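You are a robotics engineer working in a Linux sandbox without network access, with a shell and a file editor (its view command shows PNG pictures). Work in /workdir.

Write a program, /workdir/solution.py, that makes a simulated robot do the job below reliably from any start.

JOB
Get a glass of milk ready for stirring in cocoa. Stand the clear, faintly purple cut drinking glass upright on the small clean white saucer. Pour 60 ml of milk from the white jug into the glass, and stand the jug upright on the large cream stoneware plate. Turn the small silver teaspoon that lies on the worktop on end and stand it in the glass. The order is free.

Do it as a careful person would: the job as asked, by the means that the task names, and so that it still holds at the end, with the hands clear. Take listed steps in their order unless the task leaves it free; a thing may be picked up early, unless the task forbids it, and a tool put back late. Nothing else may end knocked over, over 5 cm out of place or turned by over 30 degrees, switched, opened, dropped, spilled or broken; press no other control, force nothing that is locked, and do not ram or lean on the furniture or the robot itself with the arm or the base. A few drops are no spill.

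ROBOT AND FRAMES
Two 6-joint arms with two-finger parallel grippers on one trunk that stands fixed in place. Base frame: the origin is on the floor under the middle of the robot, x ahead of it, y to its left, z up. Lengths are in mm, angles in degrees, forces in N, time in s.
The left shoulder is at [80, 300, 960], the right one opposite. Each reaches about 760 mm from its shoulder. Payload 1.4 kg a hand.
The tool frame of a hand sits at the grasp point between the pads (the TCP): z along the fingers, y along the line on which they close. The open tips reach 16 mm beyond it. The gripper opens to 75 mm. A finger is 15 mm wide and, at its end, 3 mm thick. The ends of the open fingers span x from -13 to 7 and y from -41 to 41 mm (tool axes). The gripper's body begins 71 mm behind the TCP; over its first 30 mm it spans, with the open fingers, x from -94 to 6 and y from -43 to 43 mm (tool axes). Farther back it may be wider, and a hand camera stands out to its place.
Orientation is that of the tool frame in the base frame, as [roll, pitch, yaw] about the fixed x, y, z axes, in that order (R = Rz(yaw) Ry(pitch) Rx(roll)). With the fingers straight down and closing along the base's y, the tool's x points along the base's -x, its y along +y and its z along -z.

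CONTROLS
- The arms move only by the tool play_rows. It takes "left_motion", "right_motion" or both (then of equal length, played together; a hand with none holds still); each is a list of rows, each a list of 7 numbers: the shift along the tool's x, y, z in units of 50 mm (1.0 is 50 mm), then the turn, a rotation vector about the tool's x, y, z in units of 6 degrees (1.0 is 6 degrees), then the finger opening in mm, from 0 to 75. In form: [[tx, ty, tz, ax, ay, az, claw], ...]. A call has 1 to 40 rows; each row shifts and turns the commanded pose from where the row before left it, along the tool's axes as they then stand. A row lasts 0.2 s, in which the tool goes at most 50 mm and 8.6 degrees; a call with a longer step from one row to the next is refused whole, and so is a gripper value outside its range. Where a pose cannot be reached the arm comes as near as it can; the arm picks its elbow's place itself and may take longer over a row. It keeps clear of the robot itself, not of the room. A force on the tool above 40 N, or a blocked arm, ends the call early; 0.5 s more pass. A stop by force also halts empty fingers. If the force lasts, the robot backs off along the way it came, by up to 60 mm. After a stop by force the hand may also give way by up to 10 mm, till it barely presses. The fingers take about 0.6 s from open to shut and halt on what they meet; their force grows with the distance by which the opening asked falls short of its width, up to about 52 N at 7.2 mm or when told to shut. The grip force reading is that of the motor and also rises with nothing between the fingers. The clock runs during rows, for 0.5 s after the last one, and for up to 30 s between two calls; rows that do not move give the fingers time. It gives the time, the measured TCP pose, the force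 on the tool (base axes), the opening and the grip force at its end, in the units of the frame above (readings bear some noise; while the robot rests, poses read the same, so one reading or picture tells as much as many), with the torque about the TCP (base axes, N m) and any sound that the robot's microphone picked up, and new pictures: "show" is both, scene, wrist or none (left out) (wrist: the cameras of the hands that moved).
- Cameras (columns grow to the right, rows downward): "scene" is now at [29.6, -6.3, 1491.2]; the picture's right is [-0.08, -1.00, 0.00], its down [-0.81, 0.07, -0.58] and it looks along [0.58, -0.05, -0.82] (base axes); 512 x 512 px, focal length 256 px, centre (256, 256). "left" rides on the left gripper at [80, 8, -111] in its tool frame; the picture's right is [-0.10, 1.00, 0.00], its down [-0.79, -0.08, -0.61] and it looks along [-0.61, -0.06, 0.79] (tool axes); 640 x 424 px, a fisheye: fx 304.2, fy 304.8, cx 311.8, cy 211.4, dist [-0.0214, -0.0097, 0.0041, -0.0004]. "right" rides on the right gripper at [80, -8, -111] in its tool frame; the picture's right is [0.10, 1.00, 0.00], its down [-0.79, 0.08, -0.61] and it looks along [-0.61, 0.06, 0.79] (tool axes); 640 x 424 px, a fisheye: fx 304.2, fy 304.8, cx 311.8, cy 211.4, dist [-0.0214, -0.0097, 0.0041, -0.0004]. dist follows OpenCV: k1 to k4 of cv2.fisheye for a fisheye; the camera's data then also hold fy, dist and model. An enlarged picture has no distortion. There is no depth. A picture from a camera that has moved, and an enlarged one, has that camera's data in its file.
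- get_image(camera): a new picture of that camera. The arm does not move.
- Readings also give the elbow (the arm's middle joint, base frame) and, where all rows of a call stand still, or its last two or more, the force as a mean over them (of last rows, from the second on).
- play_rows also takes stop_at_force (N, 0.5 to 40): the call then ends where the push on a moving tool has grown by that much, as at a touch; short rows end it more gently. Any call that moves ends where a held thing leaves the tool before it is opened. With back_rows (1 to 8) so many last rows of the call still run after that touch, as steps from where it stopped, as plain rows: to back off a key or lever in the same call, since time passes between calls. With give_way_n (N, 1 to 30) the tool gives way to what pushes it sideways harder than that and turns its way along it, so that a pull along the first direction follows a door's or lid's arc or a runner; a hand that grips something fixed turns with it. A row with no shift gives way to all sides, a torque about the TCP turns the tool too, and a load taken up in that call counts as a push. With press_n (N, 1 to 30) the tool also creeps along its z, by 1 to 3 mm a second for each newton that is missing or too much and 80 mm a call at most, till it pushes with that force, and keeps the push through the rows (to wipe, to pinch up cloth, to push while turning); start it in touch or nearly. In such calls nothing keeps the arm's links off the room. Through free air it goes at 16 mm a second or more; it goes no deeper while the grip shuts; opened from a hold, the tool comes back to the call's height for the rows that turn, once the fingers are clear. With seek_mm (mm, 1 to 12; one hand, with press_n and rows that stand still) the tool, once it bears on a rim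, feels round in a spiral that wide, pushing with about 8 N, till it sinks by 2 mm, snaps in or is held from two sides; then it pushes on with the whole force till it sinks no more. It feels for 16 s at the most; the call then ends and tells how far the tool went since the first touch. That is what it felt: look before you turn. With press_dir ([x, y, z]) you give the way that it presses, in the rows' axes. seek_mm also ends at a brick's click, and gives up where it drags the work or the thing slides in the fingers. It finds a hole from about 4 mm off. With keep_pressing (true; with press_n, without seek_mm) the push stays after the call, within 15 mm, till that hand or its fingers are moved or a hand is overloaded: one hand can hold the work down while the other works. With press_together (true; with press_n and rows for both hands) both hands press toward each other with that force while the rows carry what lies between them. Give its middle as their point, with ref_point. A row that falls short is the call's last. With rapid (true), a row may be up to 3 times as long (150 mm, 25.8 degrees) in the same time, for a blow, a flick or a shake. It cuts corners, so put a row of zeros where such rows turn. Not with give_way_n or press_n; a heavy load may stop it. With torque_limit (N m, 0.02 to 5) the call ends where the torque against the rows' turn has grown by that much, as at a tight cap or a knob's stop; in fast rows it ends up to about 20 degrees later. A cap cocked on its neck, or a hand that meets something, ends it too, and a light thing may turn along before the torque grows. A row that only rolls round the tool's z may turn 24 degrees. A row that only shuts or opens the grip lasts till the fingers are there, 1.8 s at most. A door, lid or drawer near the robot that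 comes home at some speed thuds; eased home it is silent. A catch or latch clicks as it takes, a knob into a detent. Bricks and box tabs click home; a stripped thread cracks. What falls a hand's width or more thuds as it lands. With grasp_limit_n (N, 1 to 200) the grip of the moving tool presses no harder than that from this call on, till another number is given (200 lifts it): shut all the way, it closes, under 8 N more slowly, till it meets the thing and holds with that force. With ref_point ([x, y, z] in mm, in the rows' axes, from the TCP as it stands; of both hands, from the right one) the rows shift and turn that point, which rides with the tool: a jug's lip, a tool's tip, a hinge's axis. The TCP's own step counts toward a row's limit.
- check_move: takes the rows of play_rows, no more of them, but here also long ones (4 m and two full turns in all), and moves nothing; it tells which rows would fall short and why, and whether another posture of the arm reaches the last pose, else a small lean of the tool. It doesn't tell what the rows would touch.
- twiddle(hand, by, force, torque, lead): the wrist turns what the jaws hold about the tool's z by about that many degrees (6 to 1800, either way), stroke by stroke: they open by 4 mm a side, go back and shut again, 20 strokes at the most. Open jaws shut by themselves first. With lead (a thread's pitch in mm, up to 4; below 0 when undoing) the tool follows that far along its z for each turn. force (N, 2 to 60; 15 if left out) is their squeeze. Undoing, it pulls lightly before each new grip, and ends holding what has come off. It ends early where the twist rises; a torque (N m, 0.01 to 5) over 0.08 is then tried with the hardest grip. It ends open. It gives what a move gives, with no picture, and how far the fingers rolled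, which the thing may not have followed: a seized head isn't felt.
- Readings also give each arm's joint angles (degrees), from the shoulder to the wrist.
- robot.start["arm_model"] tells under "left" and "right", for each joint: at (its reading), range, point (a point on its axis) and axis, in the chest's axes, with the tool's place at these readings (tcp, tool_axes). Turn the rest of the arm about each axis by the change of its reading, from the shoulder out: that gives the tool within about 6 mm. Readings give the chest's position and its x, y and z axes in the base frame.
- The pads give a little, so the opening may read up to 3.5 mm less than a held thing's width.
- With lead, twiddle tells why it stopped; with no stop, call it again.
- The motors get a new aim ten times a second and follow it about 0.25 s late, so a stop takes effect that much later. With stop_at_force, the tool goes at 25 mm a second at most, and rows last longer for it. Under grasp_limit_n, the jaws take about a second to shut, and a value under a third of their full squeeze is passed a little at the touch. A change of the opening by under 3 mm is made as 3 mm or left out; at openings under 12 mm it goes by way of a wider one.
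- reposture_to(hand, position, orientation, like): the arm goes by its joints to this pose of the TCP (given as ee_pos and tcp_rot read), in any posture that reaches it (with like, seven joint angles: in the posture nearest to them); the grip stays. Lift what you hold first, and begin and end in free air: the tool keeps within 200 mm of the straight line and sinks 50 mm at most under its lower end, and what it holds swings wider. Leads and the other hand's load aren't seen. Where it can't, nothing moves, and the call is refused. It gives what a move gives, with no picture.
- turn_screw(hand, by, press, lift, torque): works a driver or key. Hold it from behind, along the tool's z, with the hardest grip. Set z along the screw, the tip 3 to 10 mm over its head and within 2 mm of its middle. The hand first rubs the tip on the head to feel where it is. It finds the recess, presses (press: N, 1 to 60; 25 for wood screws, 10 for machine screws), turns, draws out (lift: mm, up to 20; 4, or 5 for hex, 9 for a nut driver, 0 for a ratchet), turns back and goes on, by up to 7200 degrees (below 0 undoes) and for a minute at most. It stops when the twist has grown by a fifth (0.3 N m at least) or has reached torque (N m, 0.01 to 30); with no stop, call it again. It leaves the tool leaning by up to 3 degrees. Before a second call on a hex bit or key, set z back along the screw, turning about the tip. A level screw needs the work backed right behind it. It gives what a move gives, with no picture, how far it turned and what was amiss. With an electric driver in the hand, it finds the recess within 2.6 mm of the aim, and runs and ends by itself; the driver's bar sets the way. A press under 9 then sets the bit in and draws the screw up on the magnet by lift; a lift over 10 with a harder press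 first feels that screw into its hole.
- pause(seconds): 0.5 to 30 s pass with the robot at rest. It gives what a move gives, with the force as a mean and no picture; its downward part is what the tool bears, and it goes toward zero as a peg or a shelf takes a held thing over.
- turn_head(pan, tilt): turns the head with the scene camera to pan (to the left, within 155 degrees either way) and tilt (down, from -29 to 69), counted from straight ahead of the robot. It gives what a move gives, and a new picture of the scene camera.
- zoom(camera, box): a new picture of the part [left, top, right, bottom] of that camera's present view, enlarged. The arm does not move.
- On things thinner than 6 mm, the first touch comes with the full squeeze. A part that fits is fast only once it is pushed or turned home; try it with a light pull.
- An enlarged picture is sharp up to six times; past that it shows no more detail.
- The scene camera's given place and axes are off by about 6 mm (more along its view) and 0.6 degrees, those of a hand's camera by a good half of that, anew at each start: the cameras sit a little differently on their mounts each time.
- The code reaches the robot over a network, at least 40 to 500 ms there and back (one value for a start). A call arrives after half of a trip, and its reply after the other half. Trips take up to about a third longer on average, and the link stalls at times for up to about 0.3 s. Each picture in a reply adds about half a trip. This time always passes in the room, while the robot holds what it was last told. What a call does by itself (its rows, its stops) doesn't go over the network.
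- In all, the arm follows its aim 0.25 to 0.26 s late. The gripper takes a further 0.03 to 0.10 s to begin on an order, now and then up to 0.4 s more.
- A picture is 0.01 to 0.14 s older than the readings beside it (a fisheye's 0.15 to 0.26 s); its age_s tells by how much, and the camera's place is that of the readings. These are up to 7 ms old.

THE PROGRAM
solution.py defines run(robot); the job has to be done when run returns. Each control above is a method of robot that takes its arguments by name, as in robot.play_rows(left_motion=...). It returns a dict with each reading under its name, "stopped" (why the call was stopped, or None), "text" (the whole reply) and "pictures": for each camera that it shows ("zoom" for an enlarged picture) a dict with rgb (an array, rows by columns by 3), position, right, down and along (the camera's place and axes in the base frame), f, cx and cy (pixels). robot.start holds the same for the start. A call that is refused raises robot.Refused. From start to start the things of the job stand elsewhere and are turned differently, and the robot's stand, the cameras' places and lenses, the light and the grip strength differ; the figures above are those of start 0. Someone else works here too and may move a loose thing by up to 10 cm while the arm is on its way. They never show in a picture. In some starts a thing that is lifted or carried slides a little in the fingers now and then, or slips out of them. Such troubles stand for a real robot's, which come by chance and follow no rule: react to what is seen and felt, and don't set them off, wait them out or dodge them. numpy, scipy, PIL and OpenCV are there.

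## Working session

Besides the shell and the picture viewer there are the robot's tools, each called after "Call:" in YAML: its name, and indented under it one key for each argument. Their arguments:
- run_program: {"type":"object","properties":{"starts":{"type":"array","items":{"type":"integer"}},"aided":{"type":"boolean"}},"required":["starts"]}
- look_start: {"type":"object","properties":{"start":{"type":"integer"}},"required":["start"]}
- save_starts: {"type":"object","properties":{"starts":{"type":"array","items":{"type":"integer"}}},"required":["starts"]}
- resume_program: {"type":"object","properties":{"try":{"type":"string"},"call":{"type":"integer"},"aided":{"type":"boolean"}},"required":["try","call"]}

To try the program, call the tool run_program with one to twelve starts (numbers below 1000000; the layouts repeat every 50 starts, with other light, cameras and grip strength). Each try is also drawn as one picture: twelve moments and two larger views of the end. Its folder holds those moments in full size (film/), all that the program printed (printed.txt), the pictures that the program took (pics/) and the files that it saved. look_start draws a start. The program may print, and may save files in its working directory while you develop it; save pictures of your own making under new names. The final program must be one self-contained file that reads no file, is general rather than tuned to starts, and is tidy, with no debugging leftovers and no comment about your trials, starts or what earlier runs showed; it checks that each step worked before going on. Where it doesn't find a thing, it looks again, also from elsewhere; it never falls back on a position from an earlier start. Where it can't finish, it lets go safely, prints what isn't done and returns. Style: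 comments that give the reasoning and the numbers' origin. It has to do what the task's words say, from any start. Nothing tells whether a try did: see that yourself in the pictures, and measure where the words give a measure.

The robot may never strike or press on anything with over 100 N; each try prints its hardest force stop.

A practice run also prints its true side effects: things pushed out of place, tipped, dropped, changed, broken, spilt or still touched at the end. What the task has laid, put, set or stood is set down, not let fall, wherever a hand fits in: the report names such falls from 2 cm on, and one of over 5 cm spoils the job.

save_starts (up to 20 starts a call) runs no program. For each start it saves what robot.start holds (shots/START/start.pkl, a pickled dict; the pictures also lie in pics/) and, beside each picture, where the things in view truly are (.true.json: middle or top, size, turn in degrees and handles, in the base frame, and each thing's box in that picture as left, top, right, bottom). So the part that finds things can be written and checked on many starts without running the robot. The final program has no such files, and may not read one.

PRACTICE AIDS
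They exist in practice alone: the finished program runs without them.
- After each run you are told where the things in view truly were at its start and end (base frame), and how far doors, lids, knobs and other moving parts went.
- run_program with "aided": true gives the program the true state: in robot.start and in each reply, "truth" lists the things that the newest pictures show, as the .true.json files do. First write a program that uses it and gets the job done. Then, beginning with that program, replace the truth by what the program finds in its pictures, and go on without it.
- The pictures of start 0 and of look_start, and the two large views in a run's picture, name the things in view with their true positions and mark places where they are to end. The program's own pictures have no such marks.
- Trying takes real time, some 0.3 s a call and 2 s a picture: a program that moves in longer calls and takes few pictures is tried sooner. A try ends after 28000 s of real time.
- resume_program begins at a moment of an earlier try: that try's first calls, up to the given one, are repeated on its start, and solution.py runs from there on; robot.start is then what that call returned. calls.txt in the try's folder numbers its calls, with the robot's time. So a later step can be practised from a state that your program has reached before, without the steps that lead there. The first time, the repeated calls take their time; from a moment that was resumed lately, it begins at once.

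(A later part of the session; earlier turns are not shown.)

View /workdir/v/sheet0.png

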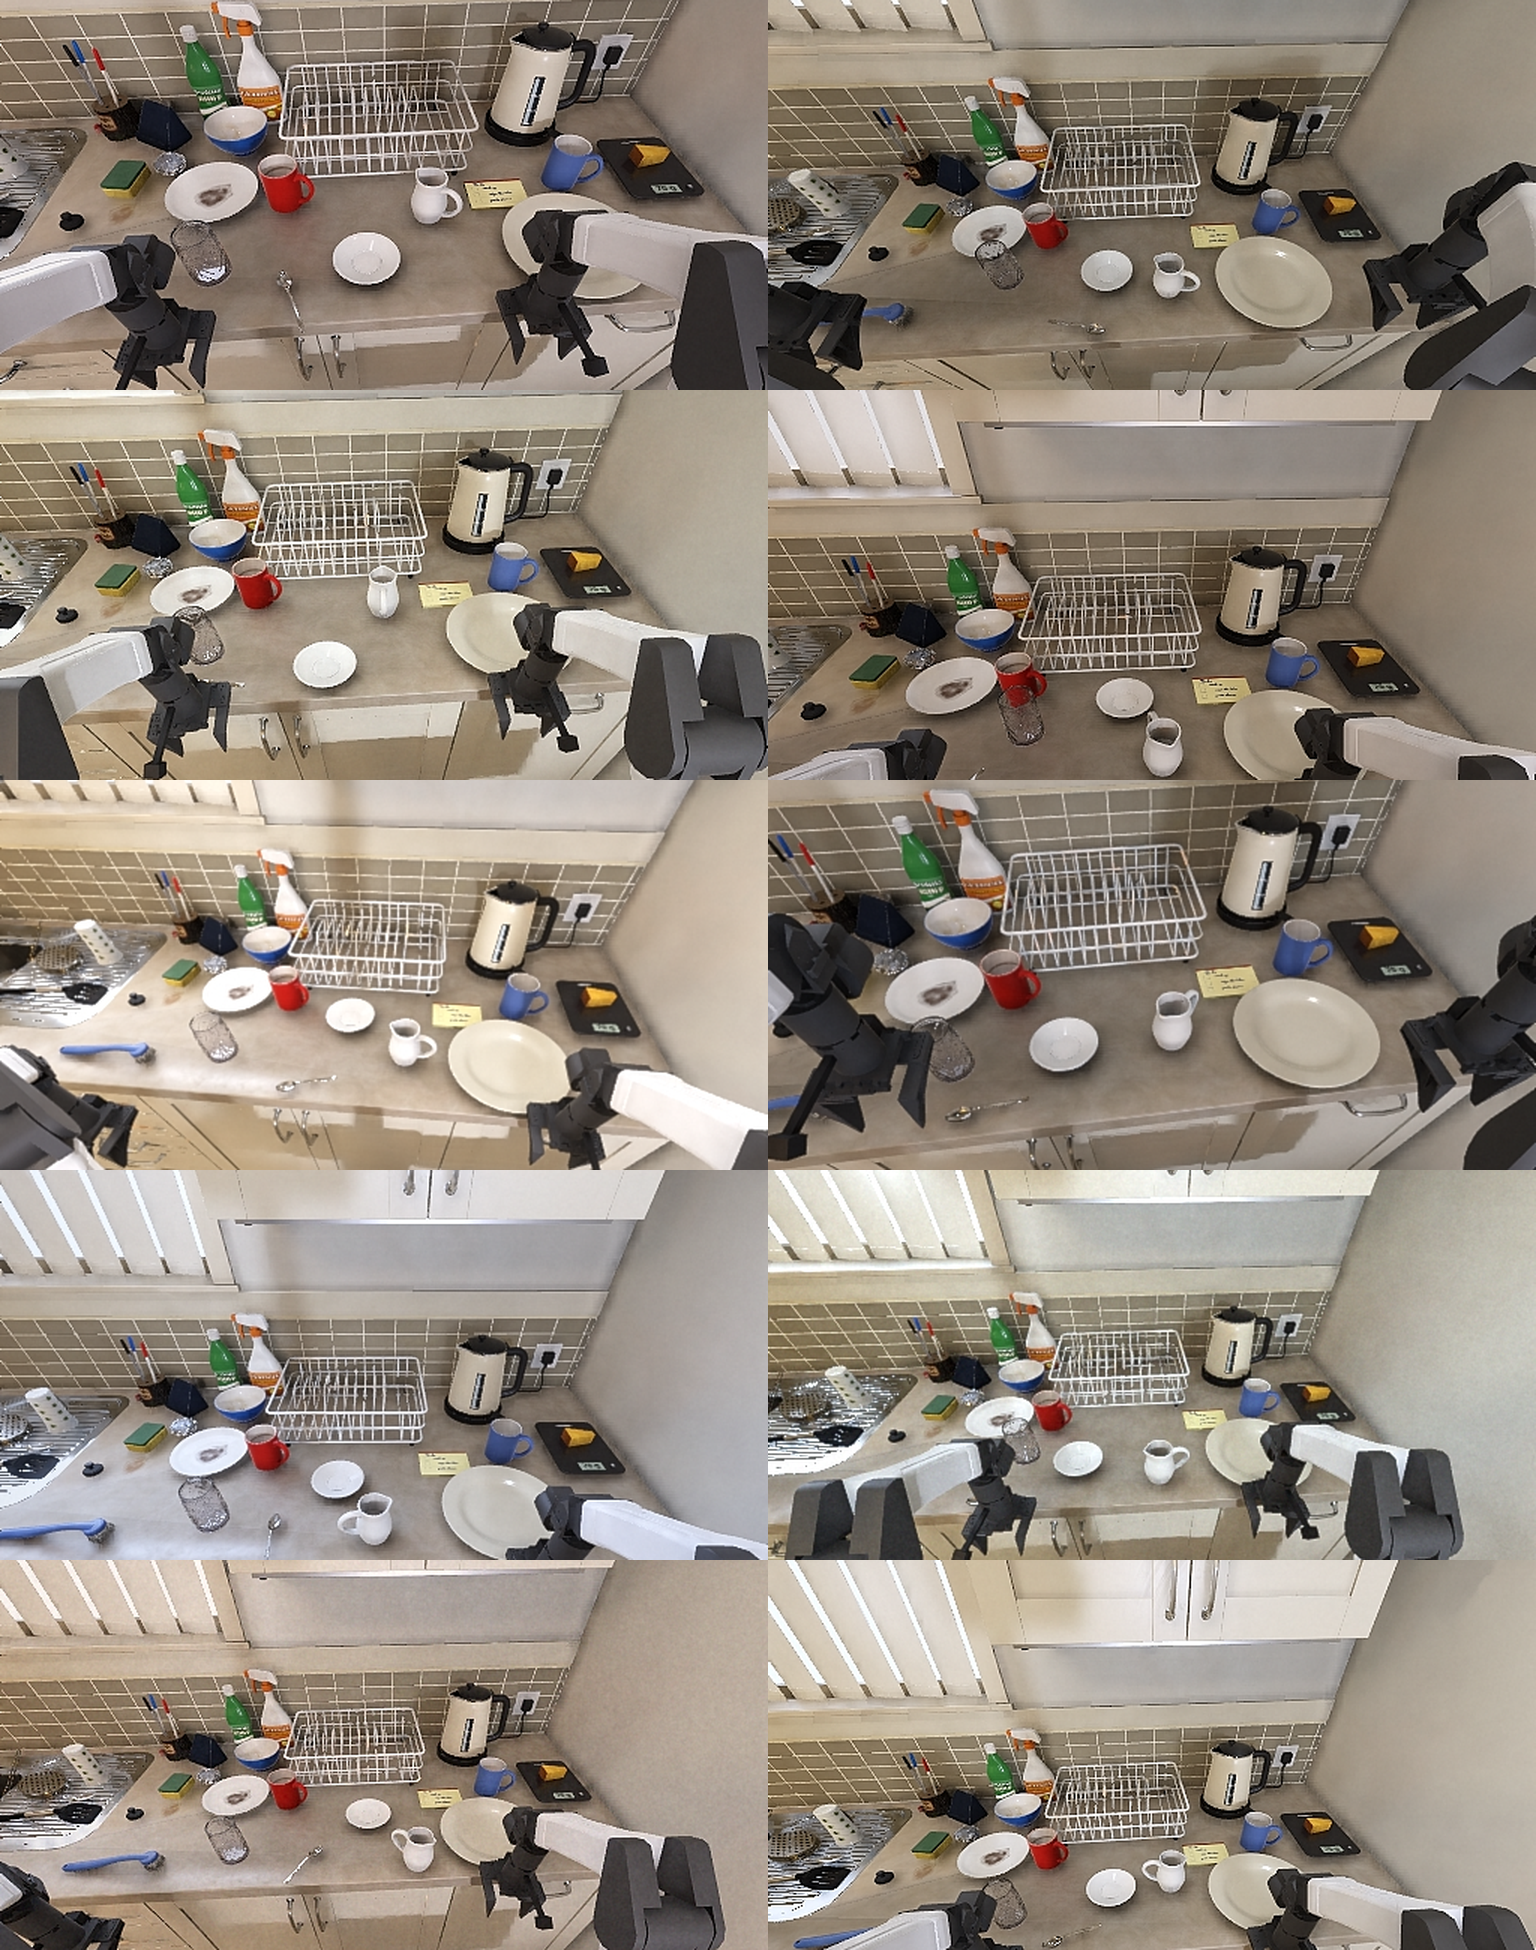

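Call:
save_starts:
  starts: [20,21,22,23,24,25,26,27,28,29,30,31,32,33,34,35,36,37,38,39]

```text
shots/20: start.pkl, pics/000_scene.true.json, pics/000_right.true.json, pics/000_left.true.json
shots/21: start.pkl, pics/000_scene.true.json, pics/000_right.true.json, pics/000_left.true.json
shots/22: start.pkl, pics/000_scene.true.json, pics/000_right.true.json, pics/000_left.true.json
shots/23: start.pkl, pics/000_scene.true.json, pics/000_right.true.json, pics/000_left.true.json
shots/24: start.pkl, pics/000_scene.true.json, pics/000_right.true.json, pics/000_left.true.json
shots/25: start.pkl, pics/000_scene.true.json, pics/000_right.true.json, pics/000_left.true.json
shots/26: start.pkl, pics/000_scene.true.json, pics/000_right.true.json, pics/000_left.true.json
shots/27: start.pkl, pics/000_scene.true.json, pics/000_right.true.json, pics/000_left.true.json
shots/28: start.pkl, pics/000_scene.true.json, pics/000_right.true.json, pics/000_left.true.json
shots/29: start.pkl, pics/000_scene.true.json, pics/000_right.true.json, pics/000_left.true.json
shots/30: start.pkl, pics/000_scene.true.json, pics/000_right.true.json, pics/000_left.true.json
shots/31: start.pkl, pics/000_scene.true.json, pics/000_right.true.json, pics/000_left.true.json
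shots/32: start.pkl, pics/000_scene.true.json, pics/000_right.true.json, pics/000_left.true.json
shots/33: start.pkl, pics/000_scene.true.json, pics/000_right.true.json, pics/000_left.true.json
shots/34: start.pkl, pics/000_scene.true.json, pics/000_right.true.json, pics/000_left.true.json
shots/35: start.pkl, pics/000_scene.true.json, pics/000_right.true.json, pics/000_left.true.json
shots/36: start.pkl, pics/000_scene.true.json, pics/000_right.true.json, pics/000_left.true.json
shots/37: start.pkl, pics/000_scene.true.json, pics/000_right.true.json, pics/000_left.true.json
shots/38: start.pkl, pics/000_scene.true.json, pics/000_right.true.json, pics/000_left.true.json
shots/39: start.pkl, pics/000_scene.true.json, pics/000_right.true.json, pics/000_left.true.json
```

```bash
cd /workdir; cat > tab.py <<'E'
import json,pickle,sys,glob,os,numpy as np
for i in sorted(int(x) for x in os.listdir('shots')):
    t={x['name']:x for x in json.load(open(f'shots/{i}/pics/000_scene.true.json'))['things']}
    s=pickle.load(open(f'shots/{i}/start.pkl','rb'))
    o=''
    for n in ['drinking glass','saucer','milk jug','large stoneware plate','teaspoon']:
        x=t.get(n)
        if x is None: o+=' None |';continue
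        o+=' %4d %4d'%tuple(x['centre'][:2])+(' %4d'%x['yaw'] if n in('milk jug','teaspoon') else '')+' |'
    print('%2d'%i,o,np.round(s['left_ee_pos']).astype(int),np.round(s['right_ee_pos']).astype(int),np.round(s['left_tcp_rot']).astype(int),np.round(s['right_tcp_rot']).astype(int),s['pictures']['scene']['f'], s['pictures']['left']['f'],s['pictures']['right']['f'])
E
python3 tab.py
```

```text
 0   520  276 |  521  -19 |  633 -170 -135 |  530 -430 |  441  121   19 | [307 302 884] [ 308 -300  885] [ 180    0 -180] [180   0 180] 256.1 304.2 304.2
 1   477  328 |  480   80 |  416  -87 -121 |  430 -330 |  332  148 -107 | [ 215  512 1035] [ 236 -463 1034] [ 179    0 -180] [-180    0  180] 191.1 304.2 304.2
 2   630  335 |  568   77 |  732  -56  178 |  630 -330 |  544  310   83 | [399 301 892] [ 394 -300  884] [-180    0 -180] [ 180   -1 -180] 254.0 304.2 304.2
 3   587  215 |  671    9 |  510  -56   15 |  530 -330 |  441  313  154 | [305 300 885] [ 307 -303  885] [-180    0  180] [-180    0 -180] 255.0 304.2 304.2
 4   511  464 |  660  167 |  532   -3 -109 |  530 -230 |  437  233  111 | [216 614 888] [ 304 -298  885] [ 179    0 -180] [ 180    0 -179] 211.9 304.2 304.2
 5   487  295 |  506   90 |  514 -131  -47 |  480 -380 |  389  224  101 | [ 306  300 1033] [ 237 -463 1034] [180   0 180] [-180    0  180] 254.0 304.2 304.2
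 6   516  376 |  630  105 |  470   30  109 |  530 -280 |  457  234    0 | [244 600 887] [ 306 -300  884] [ 179    0 -180] [ 180    0 -180] 224.1 304.2 304.2
 7   673  298 |  639  153 |  577  -76  -82 |  630 -330 |  516  339   86 | [398 300 884] [ 399 -301  884] [180   0 180] [ 180    0 -180] 206.6 304.2 304.2
 8   599  356 |  725    4 |  552 -100   55 |  630 -330 |  555  173  -36 | [286 579 889] [ 395 -302  885] [ 179    0 -180] [-180   -1 -180] 206.4 304.2 304.2
 9   512  305 |  578   62 |  587  -79   87 |  530 -330 |  447  150  113 | [305 300 888] [ 307 -303  884] [180   0 179] [-180    0  180] 199.7 304.2 304.2
10   518  299 |  653    8 |  545 -158  176 |  580 -380 |  471   23  -73 | [307 303 885] [ 306 -300  884] [ 180    0 -180] [ 180    0 -180] 252.5 304.2 304.2
11   574  106 |  473  -32 |  672 -161  164 |  530 -430 |  435  217  -43 | [305 298 885] [ 306 -300  884] [-180    0  179] [180   0 180] 209.9 304.2 304.2
12   555  248 |  556  113 |  520  -99 -149 |  530 -330 |  432  224  102 | [306 298 885] [ 307 -300  885] [-180    0  180] [ 180    0 -180] 215.7 304.2 304.2
13   572  218 |  580   80 |  528  -78  -57 |  530 -330 |  493  265   93 | [305 302 885] [ 308 -302  885] [180   0 180] [-180    0  180] 206.7 304.2 304.2
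14   519  237 |  542    7 |  464 -152  174 |  480 -380 |  389  239  128 | [ 303  298 1032] [ 236 -463 1034] [-180   -1  179] [-180    0  180] 202.8 304.2 304.2
15   516  231 |  597   48 |  438  -15   -2 |  480 -330 |  417  220 -111 | [ 306  302 1033] [ 236 -463 1034] [180   0 180] [-180    0  180] 203.7 304.2 304.2
16   519  409 |  549  145 |  443   -8 -165 |  480 -230 |  389  258 -144 | [224 604 889] [ 290 -377  885] [180   0 180] [-180    0 -180] 203.8 304.2 304.2
17   544  276 |  485   65 |  524 -122   20 |  530 -330 |  527  191  176 | [308 297 887] [ 309 -300  885] [-179    1  179] [180   1 180] 231.9 304.2 304.2
18   571  446 |  462  195 |  552   34   -2 |  530 -230 |  458  399  -64 | [306 302 885] [ 306 -302  884] [180   0 180] [-180    0 -180] 233.2 304.2 304.2
19   610  369 |  656  118 |  585  -77  125 |  630 -330 |  511   97   88 | [276 583 888] [ 396 -300  885] [ 179    0 -180] [-180    0 -180] 202.8 304.2 304.2
20   520  255 |  635  -26 |  518 -205 -171 |  530 -430 |  477  173 -176 | [306 300 885] [ 306 -300  884] [180   0 179] [ 180    0 -180] 190.9 304.2 304.2
21   595  194 |  595   70 |  543  -76  -19 |  530 -330 |  447  306 -147 | [307 299 885] [ 305 -300  884] [180   0 179] [ 180    0 -180] 212.7 304.2 304.2
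22   515  324 |  663  154 |  500   26  134 |  530 -230 |  423  275  -72 | [306 302 885] [ 306 -298  884] [180   0 180] [ 180    0 -180] 224.5 304.2 304.2
23   562  268 |  615   44 |  570 -108  -90 |  530 -330 |  440  331   50 | [306 299 885] [ 306 -300  885] [-180    0  180] [ 180    0 -180] 205.2 304.2 304.2
24   544  217 |  611    3 |  675 -200  179 |  580 -480 |  483  -44  -86 | [398 302 887] [ 399 -300  886] [ 180    0 -180] [-180    0 -179] 262.0 304.2 304.2
25   518  330 |  577   31 |  416   -1 -166 |  480 -280 |  405  314 -123 | [ 206  519 1035] [ 236 -464 1035] [ 179    0 -180] [-179    0  180] 259.7 304.2 304.2
26   565  308 |  595  168 |  498  -12    5 |  530 -230 |  480  235  -85 | [307 298 886] [ 303 -302  884] [-180    0  179] [-180   -1  180] 221.6 304.2 304.2
27   561  372 |  631   67 |  549  -99  -29 |  530 -330 |  503  291    7 | [307 299 885] [ 307 -302  884] [-180    0  180] [-180    0  180] 216.1 304.2 304.2
28   350  293 |  469   54 |  462  -80  162 |  430 -330 |  322   89   70 | [ 306  299 1033] [ 237 -463 1034] [-180    0  180] [-180    0  180] 251.5 304.2 304.2
29   540  320 |  520  116 |  567  -41  107 |  530 -280 |  436  285   87 | [307 298 886] [ 303 -302  885] [-180    0  180] [-180    0  180] 221.9 304.2 304.2
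30   571  359 |  605   54 |  528 -108  157 |  530 -330 |  455  293  -60 | [306 301 884] [ 306 -300  884] [180   0 180] [180   0 180] 214.4 304.2 304.2
31   568  282 |  623   99 |  558  -57  -32 |  530 -280 |  472  368  118 | [309 302 885] [ 307 -302  884] [ 180    1 -180] [-180    0  180] 213.4 304.2 304.2
32   635  366 |  603   91 |  649 -105   62 |  630 -330 |  548  248 -154 | [271 582 894] [ 398 -302  884] [ 179    0 -180] [-180    0 -180] 265.2 304.2 304.2
33   549  275 |  609   61 |  522 -105  156 |  530 -330 |  437  238  -97 | [307 298 886] [ 304 -300  885] [-180    0  179] [ 180    0 -180] 211.9 304.2 304.2
34   582  190 |  647   -1 |  591 -160  156 |  580 -380 |  472  219 -110 | [394 299 889] [ 308 -300  885] [180   0 180] [ 180    1 -180] 193.6 304.2 304.2
35   538  301 |  644    4 |  493 -106 -104 |  530 -330 |  443  109  134 | [305 303 888] [ 308 -303  885] [180   0 180] [-180    0 -180] 254.7 304.2 304.2
36   505  337 |  566   -1 |  388 -102 -153 |  480 -380 |  414  182   54 | [ 221  506 1032] [ 236 -460 1034] [ 179    0 -180] [179   0 180] 212.3 304.2 304.2
37   571  303 |  497  148 |  577   -8 -174 |  530 -230 |  439  318  -47 | [309 303 885] [ 306 -302  884] [ 180    1 -180] [-180    0 -180] 253.3 304.2 304.2
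38   522  287 |  447  131 |  431  -49  -21 |  480 -280 |  452  306   88 | [ 304  298 1033] [ 236 -462 1034] [-180    0  179] [-180    0  180] 222.3 304.2 304.2
39   551  326 |  662   68 |  433  -38   76 |  530 -330 |  456  158 -120 | [302 298 890] [ 306 -300  884] [-180   -1  180] [180   0 180] 196.1 304.2 304.2
```

```bash
cd /workdir; cat > k0.py <<'E'
import pickle,numpy as np
from scipy.spatial.transform import Rotation as Ro
np.set_printoptions(precision=3,suppress=True,linewidth=160)
# bring each start's model back to a common reference posture
ref=np.array([0,0,0,90,0,90,0.])
for i in [0,1,4,8,16]:
    s=pickle.load(open(f'shots/{i}/start.pkl','rb'))
    for h in ['left','right']:
        m=s['arm_model'][h]
        R=np.eye(3);t=np.zeros(3);P=[];A=[]
        for j in range(7):
            a=np.array(m['axis'][j]);p=np.array(m['point'][j])
            if j==2: continue
            P.append(R@p+t);A.append(R@a)
            r=Ro.from_rotvec(a/np.linalg.norm(a)*np.radians(ref[j]-m['at'][j])).as_matrix()
            t=R@(p-r@p)+t;R=R@r
        print(i,h,m['at'],'tcp',R@np.array(m['tcp'])+t, np.array(s[h+'_ee_pos'])-np.array(s['chest position'])-m['tcp'])
        if i in(0,4):print(np.hstack([P,A]));print(R@np.array(m['tool_axes']).T)
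E
python3 k0.py
```

```text
0 left [-0.23, 7.92, 0.0, 118.34, 53.48, 90.35, -0.17] tcp [565.282 300.06  280.032] [0.  0.1 0. ]
[[ 60.    300.    -40.9     0.      0.     -1.   ]
 [ 80.    300.02    0.      0.      1.      0.   ]
 [ 80.021 299.974 264.021   0.      1.     -0.   ]
 [324.975 299.939 324.018   0.      1.     -0.   ]
 [398.955 299.978 363.483  -0.      0.      1.   ]
 [434.277 300.019 324.023  -1.     -0.     -0.   ]]
[[ 0. -0.  1.]
 [ 0.  1.  0.]
 [-1.  0.  0.]]
0 right [-0.26, 7.95, 0.0, 118.28, 53.25, 89.45, -0.18] tcp [ 565.265 -300.024  279.975] [-0.2 -0.2  0.3]
[[  60.    -300.     -40.9      0.       0.       1.   ]
 [  80.    -300.009    0.      -0.       1.       0.   ]
 [  79.982 -299.945  264.035   -0.       1.       0.   ]
 [ 325.048 -299.987  323.963   -0.       1.       0.   ]
 [ 399.01  -300.003  363.494   -0.      -0.      -1.   ]
 [ 434.354 -300.017  323.97     1.      -0.      -0.   ]]
[[-0.  0.  1.]
 [ 0.  1. -0.]
 [-1.  0. -0.]]
1 left [-46.43, 4.36, 0.0, 87.48, 87.26, 90.66, -46.3] tcp [565.279 300.    280.092] [-0.1 -0.3 -0.1]
1 right [-36.24, 1.39, 0.0, 90.76, 87.68, 90.36, -35.87] tcp [ 565.237 -300.071  279.982] [-0.1 -0.3  0. ]
4 left [-57.14, 24.23, 0.0, 96.31, 58.92, 90.71, -57.07] tcp [565.295 299.933 279.963] [ 0.  -0.1 -0. ]
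[[ 60.    300.    -40.9     0.      0.     -1.   ]
 [ 80.026 299.959   0.      0.      1.      0.   ]
 [ 80.042 299.944 263.96    0.      1.     -0.   ]
 [325.045 299.995 323.983   0.      1.     -0.   ]
 [399.021 300.023 363.508   0.      0.      1.   ]
 [434.353 299.985 323.985  -1.      0.      0.   ]]
[[-0. -0.  1.]
 [-0.  1. -0.]
 [-1. -0. -0.]]
4 right [0.22, 7.91, 0.0, 118.33, 54.18, 89.58, -0.33] tcp [ 565.255 -299.985  279.94 ] [-0.1  0.1  0. ]
[[  60.    -300.     -40.9      0.       0.       1.   ]
 [  80.    -299.977    0.      -0.       1.       0.   ]
 [  79.968 -300.018  264.007   -0.       1.      -0.   ]
 [ 325.024 -299.913  323.978   -0.       1.      -0.   ]
 [ 399.036 -299.96   363.522   -0.      -0.      -1.   ]
 [ 434.328 -299.962  323.98     1.       0.      -0.   ]]
[[-0. -0.  1.]
 [ 0.  1.  0.]
 [-1.  0. -0.]]
8 left [-45.65, 26.97, 0.0, 91.84, 60.02, 90.56, -45.58] tcp [565.359 300.082 279.951] [ 0.1  0.2 -0.2]
8 right [-0.24, 26.85, 0.0, 93.29, 60.47, 90.15, -0.34] tcp [ 565.302 -300.003  280.119] [0.2 0.2 0. ]
16 left [-55.52, 23.74, 0.0, 96.81, 59.25, 90.15, -56.03] tcp [565.272 300.057 280.001] [-0.4  0.   0. ]
16 right [-15.44, 7.33, 0.0, 119.07, 53.96, 90.44, -15.66] tcp [ 565.333 -300.026  279.961] [-0.4  0.1 -0.1]
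```

```bash
mkdir -p /workdir/dev; cd /workdir/dev; cat > kin.py <<'E'
import math
import numpy as np
from scipy.spatial.transform import Rotation

SIDE = {"left": 1.0, "right": -1.0}
def rot(axis, deg):
    return Rotation.from_rotvec(np.asarray(axis, float) * math.radians(deg)).as_matrix()
def rx(d):
    c, s = math.cos(math.radians(d)), math.sin(math.radians(d)); return np.array([[1, 0, 0], [0, c, -s], [0, s, c]])
def ry(d):
    c, s = math.cos(math.radians(d)), math.sin(math.radians(d)); return np.array([[c, 0, s], [0, 1, 0], [-s, 0, c]])
def rz(d):
    c, s = math.cos(math.radians(d)), math.sin(math.radians(d)); return np.array([[c, -s, 0], [s, c, 0], [0, 0, 1]])
def pose(R, p):
    T = np.eye(4); T[:3, :3] = R; T[:3, 3] = p; return T
def inv(T):
    return pose(T[:3, :3].T, -T[:3, :3].T @ T[:3, 3])
TOOL0 = np.array([[0, 0, 1.], [0, 1, 0], [-1, 0, 0]])
UP, FORE, FOFF, WR, HAND, CRANK = 264., 245., 60., 74., 166.3, 44.
def own(hand, a):
    s = SIDE[hand]
    return np.array([-s * a[0], a[1], a[3], a[4], s * (a[5] - 90), -s * a[6]])
def limits(hand):
    lo = np.array([-173 if hand == "left" else -148, -88, 2, -88, -88, -118.])
    hi = np.array([148 if hand == "left" else 173, 118, 175, 88, 88, 118.])
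    return lo, hi
def chain(hand, q):
    R = rz(q[0]); b = np.array([60., 300 * SIDE[hand], 960.])
    sh = b + R @ [20., 0, 0]
    R = R @ ry(q[1]); el = sh + R @ [0, 0, UP]
    R = R @ ry(q[2] - 90); wr = el + R @ [FORE, 0, FOFF]
    R = R @ ry(q[3]); wc = wr + R @ [WR, 0, 0]
    R = R @ rz(q[4]) @ rx(q[5])
    return sh, el, wr, wc, pose(R @ TOOL0, wc + R @ [HAND, 0, -CRANK])
def fk(hand, q):
    return chain(hand, q)[4]
def ik(hand, T):
    x, z = T[:3, 0], T[:3, 2]
    w = T[:3, 3] - HAND * z - CRANK * x - [60., 300 * SIDE[hand], 960.]
    yaw = math.degrees(math.atan2(w[1], w[0]))
    B = rz(-yaw); w = B @ w; z = B @ z
    wy = math.degrees(math.asin(max(-1, min(1, z[1]))))
    pitch = math.degrees(math.atan2(-z[2], z[0]))
    r, h = w[0] - 20 - WR * math.cos(math.radians(pitch)), w[2] + WR * math.sin(math.radians(pitch))
    L = math.hypot(FORE, FOFF); d = math.hypot(r, h)
    c = (UP * UP + L * L - d * d) / (2 * UP * L)
    if abs(c) >= 1: return None
    inner = math.degrees(math.acos(c))
    sh = math.degrees(math.atan2(r, h)) - math.degrees(math.acos((UP * UP + d * d - L * L) / (2 * UP * d)))
    el = 180 - inner + math.degrees(math.atan2(FOFF, FORE))
    wp = (pitch - sh - (el - 90) + 180) % 360 - 180
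    M = (rz(yaw) @ ry(pitch) @ rz(wy)).T @ T[:3, :3] @ TOOL0.T
    return np.array([yaw, sh, el, wp, wy, math.degrees(math.atan2(M[2, 1], M[1, 1]))])
def margin(hand, q):
    if q is None: return -999
    lo, hi = limits(hand); lo = lo.copy(); lo[2] = 13.8
    return float(min((q - lo).min(), (hi - q).min()))
def aim(az, pitch, roll=0.):
    """fingers toward azimuth az, pitch below level"""
    return rz(az) @ ry(pitch) @ rx(roll) @ TOOL0
def read_pose(r, hand):
    return pose(Rotation.from_euler("xyz", r[hand + "_tcp_rot"], degrees=True).as_matrix(), r[hand + "_ee_pos"])
E
cat > t1.py <<'E'
from kin import *
import pickle
np.set_printoptions(precision=2,suppress=True,linewidth=160)
for i in [0,1,4,8]:
    s=pickle.load(open(f'../shots/{i}/start.pkl','rb'))
    for h in SIDE:
        q=own(h,s[h+'_joint angles']);T=read_pose(s,h)
        print(q,ik(h,T)-q,fk(h,q)[:3,3]-T[:3,3],chain(h,q)[1]-s[h+'_elbow'])
for z in [905,960,990,1040]:
  for roll in [0,90]:
    o=[]
    for p in [0,10,20,30,40,50,60,70,80,90]:
        rs=[r for r in range(200,800,5) if margin('left',ik('left',pose(aim(0,p,roll),[60+r,300,z])))>3]
        o.append('%d:%d-%d'%(p,min(rs),max(rs)) if rs else '%d:-'%p)
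    print(z,roll,*o)
E
python3 t1.py
```

```text
[  0.2   7.9 118.3  53.5   0.4   0.2] [ 0.04  0.01  0.06 -0.07 -0.   -0.06] [ 0.08 -0.12  0.29] [0.19 0.3  0.39]
[ -0.3   8.  118.3  53.3   0.5  -0.2] [ 0.02 -0.07 -0.05  0.02  0.    0.02] [-0.3  -0.1  -0.45] [-0.26 -0.1   0.43]
[46.4  4.4 87.5 87.3  0.7 46.3] [ 0.02 -0.02 -0.02 -0.03 -0.01  0.02] [-0.06 -0.13 -0.13] [-0.14  0.15  0.12]
[-36.2   1.4  90.8  87.7  -0.4 -35.9] [-0.04  0.01 -0.07  0.    0.02  0.06] [-0.08  0.17 -0.21] [ 0.24  0.48 -0.08]
[57.1 24.2 96.3 58.9  0.7 57.1] [ 0.04  0.04 -0.01  0.06 -0.01 -0.06] [0.31 0.18 0.18] [-0.25 -0.44 -0.1 ]
[  0.2   7.9 118.3  54.2   0.4  -0.3] [ 0.06 -0.04  0.08 -0.04 -0.   -0.04] [ 0.25 -0.22  0.13] [0.29 0.1  0.49]
[45.7 27.  91.8 60.   0.6 45.6] [-0.03  0.02 -0.01  0.05 -0.05 -0.03] [-0.12  0.37  0.12] [-0.22  0.19  0.33]
[-0.2 26.8 93.3 60.5 -0.1 -0.3] [-0.05  0.06 -0.05 -0.01 -0.   -0.05] [-0.23  0.31  0.16] [ 0.13  0.51 -0.26]
905 0 0:475-775 10:345-760 20:305-740 30:200-710 40:200-670 50:200-630 60:200-585 70:200-540 80:200-495 90:200-440
905 90 0:530-770 10:410-770 20:335-755 30:295-735 40:200-705 50:200-670 60:200-630 70:200-585 80:200-540 90:200-485
960 0 0:350-770 10:300-755 20:200-730 30:200-695 40:200-655 50:200-610 60:200-560 70:200-515 80:200-460 90:200-395
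960 90 0:455-770 10:340-765 20:295-750 30:200-725 40:200-690 50:200-650 60:200-610 70:200-560 80:200-510 90:200-435
990 0 0:325-770 10:225-750 20:200-720 30:200-685 40:200-640 50:200-595 60:200-545 70:200-495 80:200-435 90:200-350
990 90 0:350-770 10:320-765 20:200-745 30:200-720 40:200-680 50:200-640 60:200-595 70:200-545 80:200-485 90:200-390
1040 0 0:230-760 10:200-735 20:200-700 30:200-660 40:200-615 50:200-565 60:200-510 70:200-450 80:200-360 90:-
1040 90 0:315-765 10:205-755 20:200-730 30:200-700 40:200-660 50:200-615 60:200-565 70:200-505 80:200-415 90:-
```

```bash
cd /workdir/dev; cat > xlib.py <<'E'
import pickle, os
np.set_printoptions(precision=1,suppress=True,linewidth=160)
class X:
    def __init__(s,robot):
        s.robot=robot; s.log=[]; s.r=robot.start; s.log.append(('start',{},robot.start))
        s.cmd={h:read_pose(s.r,h) for h in SIDE}; s.grip={h:75. for h in SIDE}
    def call(s,name,tag=None,**k):
        r=getattr(s.robot,name)(**k); s.log.append((tag or name,dict(k,cmd={h:c.copy() for h,c in s.cmd.items()}),r))
        if 'left_ee_pos' in r: s.r=r
        return r
    def save(s): pickle.dump(s.log,open('log.pkl','wb'))
    def T(s,h): return read_pose(s.r,h)
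    def q(s,h): return own(h,s.r[h+'_joint angles'])
    def rows(s,h,path,start=None,grip=None):
        cur=s.cmd[h] if start is None else start; out=[]
        if grip is not None: s.grip[h]=grip
        for T in path:
            D=inv(cur)@T
            out.append(list(D[:3,3]/50)+list(np.degrees(Rotation.from_matrix(D[:3,:3]).as_rotvec())/6)+[s.grip[h]]); cur=T
        s.cmd[h]=cur
        return [[float(v) for v in r] for r in out]
    def line(s,A,B,mm=30,deg=6,n=None):
        v=Rotation.from_matrix(A[:3,:3].T@B[:3,:3]).as_rotvec()
        n=n or max(1,int(math.ceil(max(np.linalg.norm(B[:3,3]-A[:3,3])/mm,np.degrees(np.linalg.norm(v))/deg))))
        return [pose(A[:3,:3]@Rotation.from_rotvec(v*k/n).as_matrix(),A[:3,3]+(B[:3,3]-A[:3,3])*k/n) for k in range(1,n+1)]
    def jline(s,h,A,B,mm=30,deg=6):
        a,b=ik(h,A),ik(h,B)
        for n in range(1,200):
            P=[fk(h,a+(b-a)*k/n) for k in range(n+1)]
            if all(np.linalg.norm(P[k+1][:3,3]-P[k][:3,3])<=mm and np.degrees(Rotation.from_matrix(P[k][:3,:3].T@P[k+1][:3,:3]).magnitude())<=deg for k in range(n)): return P[1:]
    def go(s,h,B,joint=False,grip=None,mm=30,deg=6,tag=None,quiet=False,**k):
        A=s.cmd[h]
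        if margin(h,ik(h,B))<0: print('UNREACHABLE',h,B[:3,3],ik(h,B)); return
        path=s.jline(h,A,B,mm,deg) if joint else s.line(A,B,mm,deg)
        for i in range(0,len(path),40):
            r=s.call('play_rows',tag,**{h+'_motion':s.rows(h,path[i:i+40],grip=grip)},**k)
            if r['stopped']: break
        if not quiet: s.show(h,tag)
        return r
    def show(s,h,tag=''):
        T=s.T(h); c=ik(h,s.cmd[h])
        print(tag or '',h,'t=%.1f'%s.r['t'],'pos',T[:3,3],'err',T[:3,3]-s.cmd[h][:3,3],'dq',None if c is None else s.q(h)-c,'F',s.r[h+'_contact_force'],'w',s.r[h+'_grip_width'],s.r[h+'_gripper_force'],s.r['stopped'] or '')
    def truth(s,name,r=None):
        for t in (r or s.robot.start)['truth']:
            if t['name']==name: return t
    def zoom_at(s,p,half,cam='scene',pic=None,tag=None):
        d=np.asarray(p,float)-pic['position']; v=np.array([d@pic['right'],d@pic['down'],d@pic['along']])
        if 'dist' in pic:
            th=math.atan2(math.hypot(v[0],v[1]),v[2]); k=pic['dist']; td=th*(1+k[0]*th**2+k[1]*th**4+k[2]*th**6+k[3]*th**8)
            u=v[:2]/math.hypot(v[0],v[1])*td
        else: u=v[:2]/v[2]
        c=u*pic['f']+[pic['cx'],pic['cy']]
        return s.call('zoom',tag,camera=cam,box=[int(round(x)) for x in (c[0]-half,c[1]-half,c[0]+half,c[1]+half)])
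E
cat > e1.py <<'E'
def run(robot):
    x=X(robot)
    try:
        print(os.getcwd(), os.listdir('.'), os.path.exists('/workdir/dev'))
        print(type(robot.start['truth']))
        for h in SIDE:
            x.go(h,pose(aim(0,80),x.cmd[h][:3,3]+[-20,0,150]))
            for i in range(3):
                x.call('play_rows',**{h+'_motion':[[0,0,0,0,0,0,75]]*2}); x.show(h,'zero')
        print(x.r['text'])
        x.go('left',pose(aim(45,55),[330,560,1120]),joint=True)
        x.go('right',pose(aim(-30,55),[330,-470,1120]),joint=True)
        r=x.call('turn_head',pan=0,tilt=48); print(r['text'][-600:])
        pic=r['pictures']['scene']
        for n,hf in [('drinking glass',30),('saucer',30),('milk jug',30),('teaspoon',30),('large stoneware plate',60)]:
            r=x.zoom_at(x.truth(n)['centre'],hf,pic=pic,tag=n)
            print({k:(v if k!='rgb' else v.shape) for k,v in r['pictures']['zoom'].items()}, list(r.keys()))
        print(r['text']); print(r.get('truth'))
    finally: x.save()
E
cat kin.py xlib.py e1.py > ../solution.py
```

```text
(no output)
```

Call:
run_program:
  starts: [0]
  aided: true

```text
start 0: the program ran to its end; ended at 19 s after 16 calls; force stops 0; side effects: none; picture: runs/003_start0/film.png
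truly, at the start (base frame, mm): drinking glass middle [520.0, 276.0, 955.0], turned -47.0 degrees; saucer middle [521.0, -19.0, 910.0], turned -94.0 degrees; milk jug middle [633.0, -170.0, 950.0], turned -135.0 degrees; large stoneware plate middle [530.0, -430.0, 912.0], turned -90.0 degrees; teaspoon middle [441.0, 121.0, 907.0], turned 19.0 degrees; purple glass top [520.0, 276.0, 908.0], turned -47.0 degrees; dish brush middle [480.0, 550.0, 920.0], turned -90.0 degrees; notepad middle [697.0, -320.0, 904.0], turned -90.0 degrees; left crockery cupboard door middle [427.0, 293.0, 506.0], turned to 0.0 degrees (shut 0.0, open 108.0); side plate middle [742.0, 310.0, 910.0], turned -90.0 degrees; mug middle [705.0, 132.0, 947.0], turned -115.0 degrees; right crockery cupboard door middle [427.0, -115.0, 506.0], turned to 0.0 degrees (shut 0.0, open 108.0)
truly, at the end (base frame, mm): drinking glass middle [520.0, 276.0, 955.0], turned -47.0 degrees; saucer middle [521.0, -19.0, 910.0], turned -94.0 degrees; milk jug middle [633.0, -170.0, 950.0], turned -135.0 degrees; large stoneware plate middle [530.0, -430.0, 912.0], turned -90.0 degrees; teaspoon middle [441.0, 121.0, 907.0], turned 19.0 degrees; dish brush middle [480.0, 550.0, 920.0], turned -90.0 degrees; sink plug middle [680.0, 595.0, 914.0], turned -90.0 degrees; mug middle [725.0, -490.0, 947.0], turned -120.0 degrees; notepad middle [697.0, -320.0, 904.0], turned -90.0 degrees
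truly, parts that move: left crockery cupboard door turns from 0 (shut) to 108 (open) degrees: 0 at the start, 0 to 0 on the way, 0 at the end; right crockery cupboard door turns from 0 (shut) to 108 (open) degrees: 0 at the start, 0 to 0 on the way, 0 at the end
right': array([-0., -1.,  0.]), 'down': array([-0.7,  0. , -0.7]), 'along': array([ 0.7, -0. , -0.7]), 'f': 2185.5, 'cx': -204.8, 'cy': 460.8, 'age_s': 0.039, 'rgb': (512, 512, 3)} ['stopped', 'text', '8.53 times; it has an f, cx and cy of its own', 'truth', 'pictures']
{'position': array([  36.7,   -0.1, 1500.4]), 'right': array([-0., -1.,  0.]), 'down': array([-0.7,  0. , -0.7]), 'along': array([ 0.7, -0. , -0.7]), 'f': 2185.5, 'cx': 631.5, 'cy': -42.7, 'age_s': 0.042, 'rgb': (512, 512, 3)} ['stopped', 'text', '8.53 times; it has an f, cx and cy of its own', 'truth', 'pictures']
{'position': array([  36.7,   -0.1, 1500.4]), 'right': array([-0., -1.,  0.]), 'down': array([-0.7,  0. , -0.7]), 'along': array([ 0.7, -0. , -0.7]), 'f': 1092.7, 'cx': -354.1, 'cy': 217.6, 'age_s': 0.044, 'rgb': (512, 512, 3)} ['stopped', 'text', '4.27 times; it has an f, cx and cy of its own', 'truth', 'pictures']
4.27 times; it has an f, cx and cy of its own
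[{'name': 'drinking glass', 'centre': [520.0, 276.0, 955.0], 'size': [74.0, 74.0, 110.0], 'yaw': -47.0, 'tilt': 0, 'foot_top_z': [900.0, 1010.0]}, {'name': 'saucer', 'centre': [521.0, -19.0, 910.0], 'size': [130.0, 128.0, 20.0], 'yaw': -94.0, 'tilt': 0, 'foot_top_z': [900.0, 920.0]}, {'name': 'milk jug', 'centre': [633.0, -170.0, 950.0], 'size': [115.0, 75.0, 100.0], 'yaw': -135.0, 'tilt': 0, 'foot_top_z': [900.0, 1000.0], 'handles': [[595.0, -207.0, 964.0]]}, {'name': 'large stoneware plate', 'centre': [530.0, -430.0, 912.0], 'size': [279.0, 279.0, 24.0], 'yaw': -90.0, 'tilt': 0, 'foot_top_z': [900.0, 924.0]}, {'name': 'teaspoon', 'centre': [441.0, 121.0, 907.0], 'size': [140.0, 29.0, 14.0], 'yaw': 19.0, 'tilt': 1, 'foot_top_z': [900.0, 914.0], 'handles': [[423.0, 115.0, 907.0]]}, {'name': 'purple glass', 'top': [520.0, 276.0, 908.0], 'size': [51.0, 51.0], 'yaw': -47.0}, {'name': 'dish brush', 'centre': [480.0, 550.0, 920.0], 'size': [250.0, 50.0, 39.0], 'yaw': -90.0, 'tilt': 0, 'foot_top_z': [900.0, 939.0], 'handles': [[479.0, 615.0, 913.0]]}, {'name': 'sink plug', 'centre': [680.0, 595.0, 914.0], 'size': [43.0, 43.0, 28.0], 'yaw': -90.0, 'tilt': 0, 'foot_top_z': [900.0, 928.0], 'handles': [[680.0, 595.0, 924.0]]}, {'name': 'mug', 'centre': [725.0, -490.0, 947.0], 'size': [116.0, 78.0, 95.0], 'yaw': -120.0, 'tilt': 0, 'foot_top_z': [900.0, 995.0], 'handles': [[698.0, -536.0, 955.0]]}, {'name': 'notepad', 'centre': [697.0, -320.0, 904.0], 'size': [130.0, 90.0, 8.0], 'yaw': -90.0, 'tilt': 0, 'foot_top_z': [900.0, 908.0]}]
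```

```bash
cd /workdir/runs/003_start0; ls . pics film; head -c 4000 printed.txt; cat calls.txt | cut -c1-200
```

```text
.:
calls.txt
film
film.png
log.pkl
pics
printed.txt
solution.py

film:
00_0s.png
01_0s.png
02_5s.png
03_5s.png
04_11s.png
05_11s.png
06_16s.png
07_16s.png
08_17s.png
09_17s.png
10_19s.png
11_19s.png

pics:
000_left.json
000_left.png
000_right.json
000_right.png
000_scene.json
000_scene.png
014_scene.json
014_scene.png
015_zoom.json
015_zoom.png
016_zoom.json
016_zoom.png
017_zoom.json
017_zoom.png
018_zoom.json
018_zoom.png
019_zoom.json
019_zoom.png
/workdir/runs/003_start0 ['.link', 'solution.py', 'printed.txt', 'pics'] True
<class 'list'>
 left t=1.9 pos [ 288.   301.7 1032.4] err [ 1.4 -0.6 -2. ] dq [-0.3  0.7 -0.2  0.   0.3 -0.3] F [-1.4, 1.0, -2.7] w 75.0 0.0 
zero left t=3.0 pos [ 288.1  301.7 1032.5] err [ 1.5 -0.6 -1.9] dq [-0.3  0.7 -0.2  0.   0.3 -0.3] F [-0.6, 0.9, -1.6] w 75.0 0.0 
zero left t=4.2 pos [ 288.1  301.6 1032.5] err [ 1.5 -0.7 -1.9] dq [-0.3  0.7 -0.2  0.   0.3 -0.3] F [-0.1, 0.5, -1.3] w 75.0 0.0 
zero left t=5.3 pos [ 288.1  301.6 1032.6] err [ 1.5 -0.7 -1.8] dq [-0.3  0.7 -0.2  0.   0.3 -0.3] F [1.0, -0.9, -1.6] w 75.0 0.0 
 right t=7.3 pos [ 287.8 -299.1 1031.2] err [ 0.1  0.8 -3.4] dq [ 0.2  0.4  0.5 -0.3  0.   0.2] F [0.6, -1.1, -0.8] w 75.0 0.1 
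zero right t=8.4 pos [ 287.9 -299.3 1031.2] err [ 0.2  0.6 -3.4] dq [ 0.1  0.4  0.5 -0.3  0.1  0.1] F [0.7, -1.0, -1.1] w 75.0 0.0 
zero right t=9.6 pos [ 287.9 -299.3 1031.3] err [ 0.2  0.6 -3.3] dq [ 0.1  0.4  0.5 -0.3  0.1  0.1] F [0.7, -0.5, -2.4] w 75.0 0.1 
zero right t=10.8 pos [ 287.9 -299.3 1031.3] err [ 0.2  0.6 -3.3] dq [ 0.1  0.4  0.5 -0.3  0.1  0.1] F [-0.4, -0.5, -1.4] w 75.0 0.0 
t: 10.8
left_ee_pos: [288.1, 301.7, 1032.9]
left_tcp_rot: [179.8, 9.5, 179.9]
left_contact_force: [0.4, 0.2, -1.7]
left_mean force: [0.93, 0.41, -1.06]
left_torque: [0.01, -0.03, -0.02]
left_grip_width: 75.0
left_gripper_force: 0.1
left_joint angles: [-0.2, -7.5, 0.0, 98.6, 79.4, 90.2, -0.2]
left_elbow: [46.0, 299.9, 1222.1]
right_ee_pos: [287.9, -299.3, 1031.3]
right_tcp_rot: [179.9, 9.4, 180.0]
right_contact_force: [-0.4, -0.5, -1.4]
right_mean force: [0.04, -0.45, -1.28]
right_torque: [0.04, -0.03, 0.05]
right_grip_width: 75.0
right_gripper_force: 0.0
right_joint angles: [0.1, -7.5, 0.0, 99.0, 79.1, 89.9, 0.1]
right_elbow: [44.9, -300.0, 1221.9]
right joints allow a turn about the tool's z of: [120.0, -120.0]
chest position: [0.1, 0.0, 959.9]
chest axes: [[1.0, 0.0, 0.0], [0.0, 1.0, 0.0], [0.0, 0.0, 1.0]]
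head pan, tilt: [-4.7, 54.7]
 left t=13.7 pos [ 329.2  556.4 1119.2] err [-0.8 -3.6 -0.8] dq [-0.3 -0.4  0.4  0.4 -0.   0.1] F [-3.5, -5.0, -6.8] w 75.0 0.1 
 right t=16.1 pos [ 329.2 -466.5 1116.7] err [-0.8  3.5 -3.3] dq [ 0.5 -0.1  0.5  0.3 -0.1  0.2] F [1.2, 1.8, -0.4] w 75.0 0.0 
, -3.7]
left_torque: [-0.03, 0.02, -0.02]
left_grip_width: 75.0
left_gripper_force: 0.0
left_joint angles: [-43.4, 6.5, 0.0, 69.0, 70.0, 90.7, 1.0]
left_elbow: [96.0, 334.0, 1222.1]
right_ee_pos: [329.2, -466.7, 1116.8]
right_tcp_rot: [180.0, 34.2, 150.2]
right_contact_force: [-1.6, 2.0, -2.7]
right_torque: [0.01, 0.05, 0.0]
right_grip_width: 75.0
right_gripper_force: 0.1
right_joint angles: [-32.2, -5.5, 0.0, 81.5, 69.8, 88.6, -2.0]
right_elbow: [56.0, -296.8, 1223.2]
chest position: [0.1, 0.0, 959.9]
chest axes: [[1.0, 0.0, 0.0], [0.0, 1.0, 0.0], [0.0, 0.0, 1.0]]
head pan, tilt: [-0.1, 48.1]
{'position': array([  36.7,   -0.1, 1500.4]), 'right': array([-0., -1.,  0.]), 'down': array([-0.7,  0. , -0.7]), 'along': array([ 0.7, -0. , -0.7]), 'f': 2185.5, 'cx': 1083.7, 'cy': 238.9, 'age_s': 0.013, 'rgb': (512, 512, 3)} ['stopped', 'text', '8.53 times; it has an f, cx and cy of its own', 'truth', 'pictures']
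{'position': array([  36.7,   -0.1, 1500.4]), 'right': array([-0., -1.,  0.]), 'down': array([-0.7,  0. , -0.7]), 'along': array([ 0.7, -0. , -0.7]), 'f': 2185.5, 'cx': 204.8, 'cy': 153.6, 'age_s': 0.026, 'rgb': (512, 512, 3)} ['stopped', 'text', '8.53 times; it has an f, cx and cy of its own', 'truth', 'pictures']
{'position': array([  36.7,   -0.1, 1500.4]), 'right': array([-0., -1.,  0.]), 'down': array([-0.7,  0. , -0.7]), 'along': array([ 0.7, -0. , -0.7]), 'f': 2185.5, 'cx': -204.8, 'cy': 460.8, 'age_s': 0.039, 'rgb': (512, 512, 3)} ['stopped', 'text', '8.53 times; it has an f, cx and cy of its own', 'truth', 'pictures']
{'position': array([  36.7,   -0.1, 1500.4]), 'right': array([-0., -1.,  0.]), 'down': array([-0.7,  0. , -0.7]), 'along': array([ 0.7, -0. , -0.7]), 'f': 2185.5, 'cx': 631.5, 'cy': -42.7, 'age_s': 0.01 1.9 s play_rows
2 3.0 s play_rows
3 4.2 s play_rows
4 5.3 s play_rows
5 7.3 s play_rows
6 8.4 s play_rows
7 9.6 s play_rows
8 10.8 s play_rows
9 13.7 s play_rows
10 16.1 s play_rows
11 17.4 s turn_head
12 17.8 s zoom
13 18.1 s zoom
14 18.5 s zoom
15 18.9 s zoom
16 19.2 s zoom
```

```bash
cd /workdir/dev; cat > mont.py <<'E'
import sys,cv2,numpy as np
# usage: mont.py out cols scale files...
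out,cols,sc=sys.argv[1],int(sys.argv[2]),float(sys.argv[3])
ims=[cv2.imread(f) for f in sys.argv[4:]]
for i,f in enumerate(sys.argv[4:]):
    ims[i]=cv2.resize(ims[i],None,fx=sc,fy=sc,interpolation=cv2.INTER_AREA if sc<1 else cv2.INTER_CUBIC)
    cv2.putText(ims[i],f.split('/')[-1][:-4],(3,12),0,0.4,(0,255,255),1)
H=max(i.shape[0] for i in ims);W=max(i.shape[1] for i in ims)
ims=[np.pad(i,((0,H-i.shape[0]),(0,W-i.shape[1]),(0,0))) for i in ims]
while len(ims)%cols: ims.append(np.zeros_like(ims[0]))
cv2.imwrite('/workdir/v/'+out+'.png',np.vstack([np.hstack(ims[i:i+cols]) for i in range(0,len(ims),cols)]))
E
python3 mont.py a 3 1 ../runs/003_start0/pics/01[4-9]*.png
```

```text
(no output)
```

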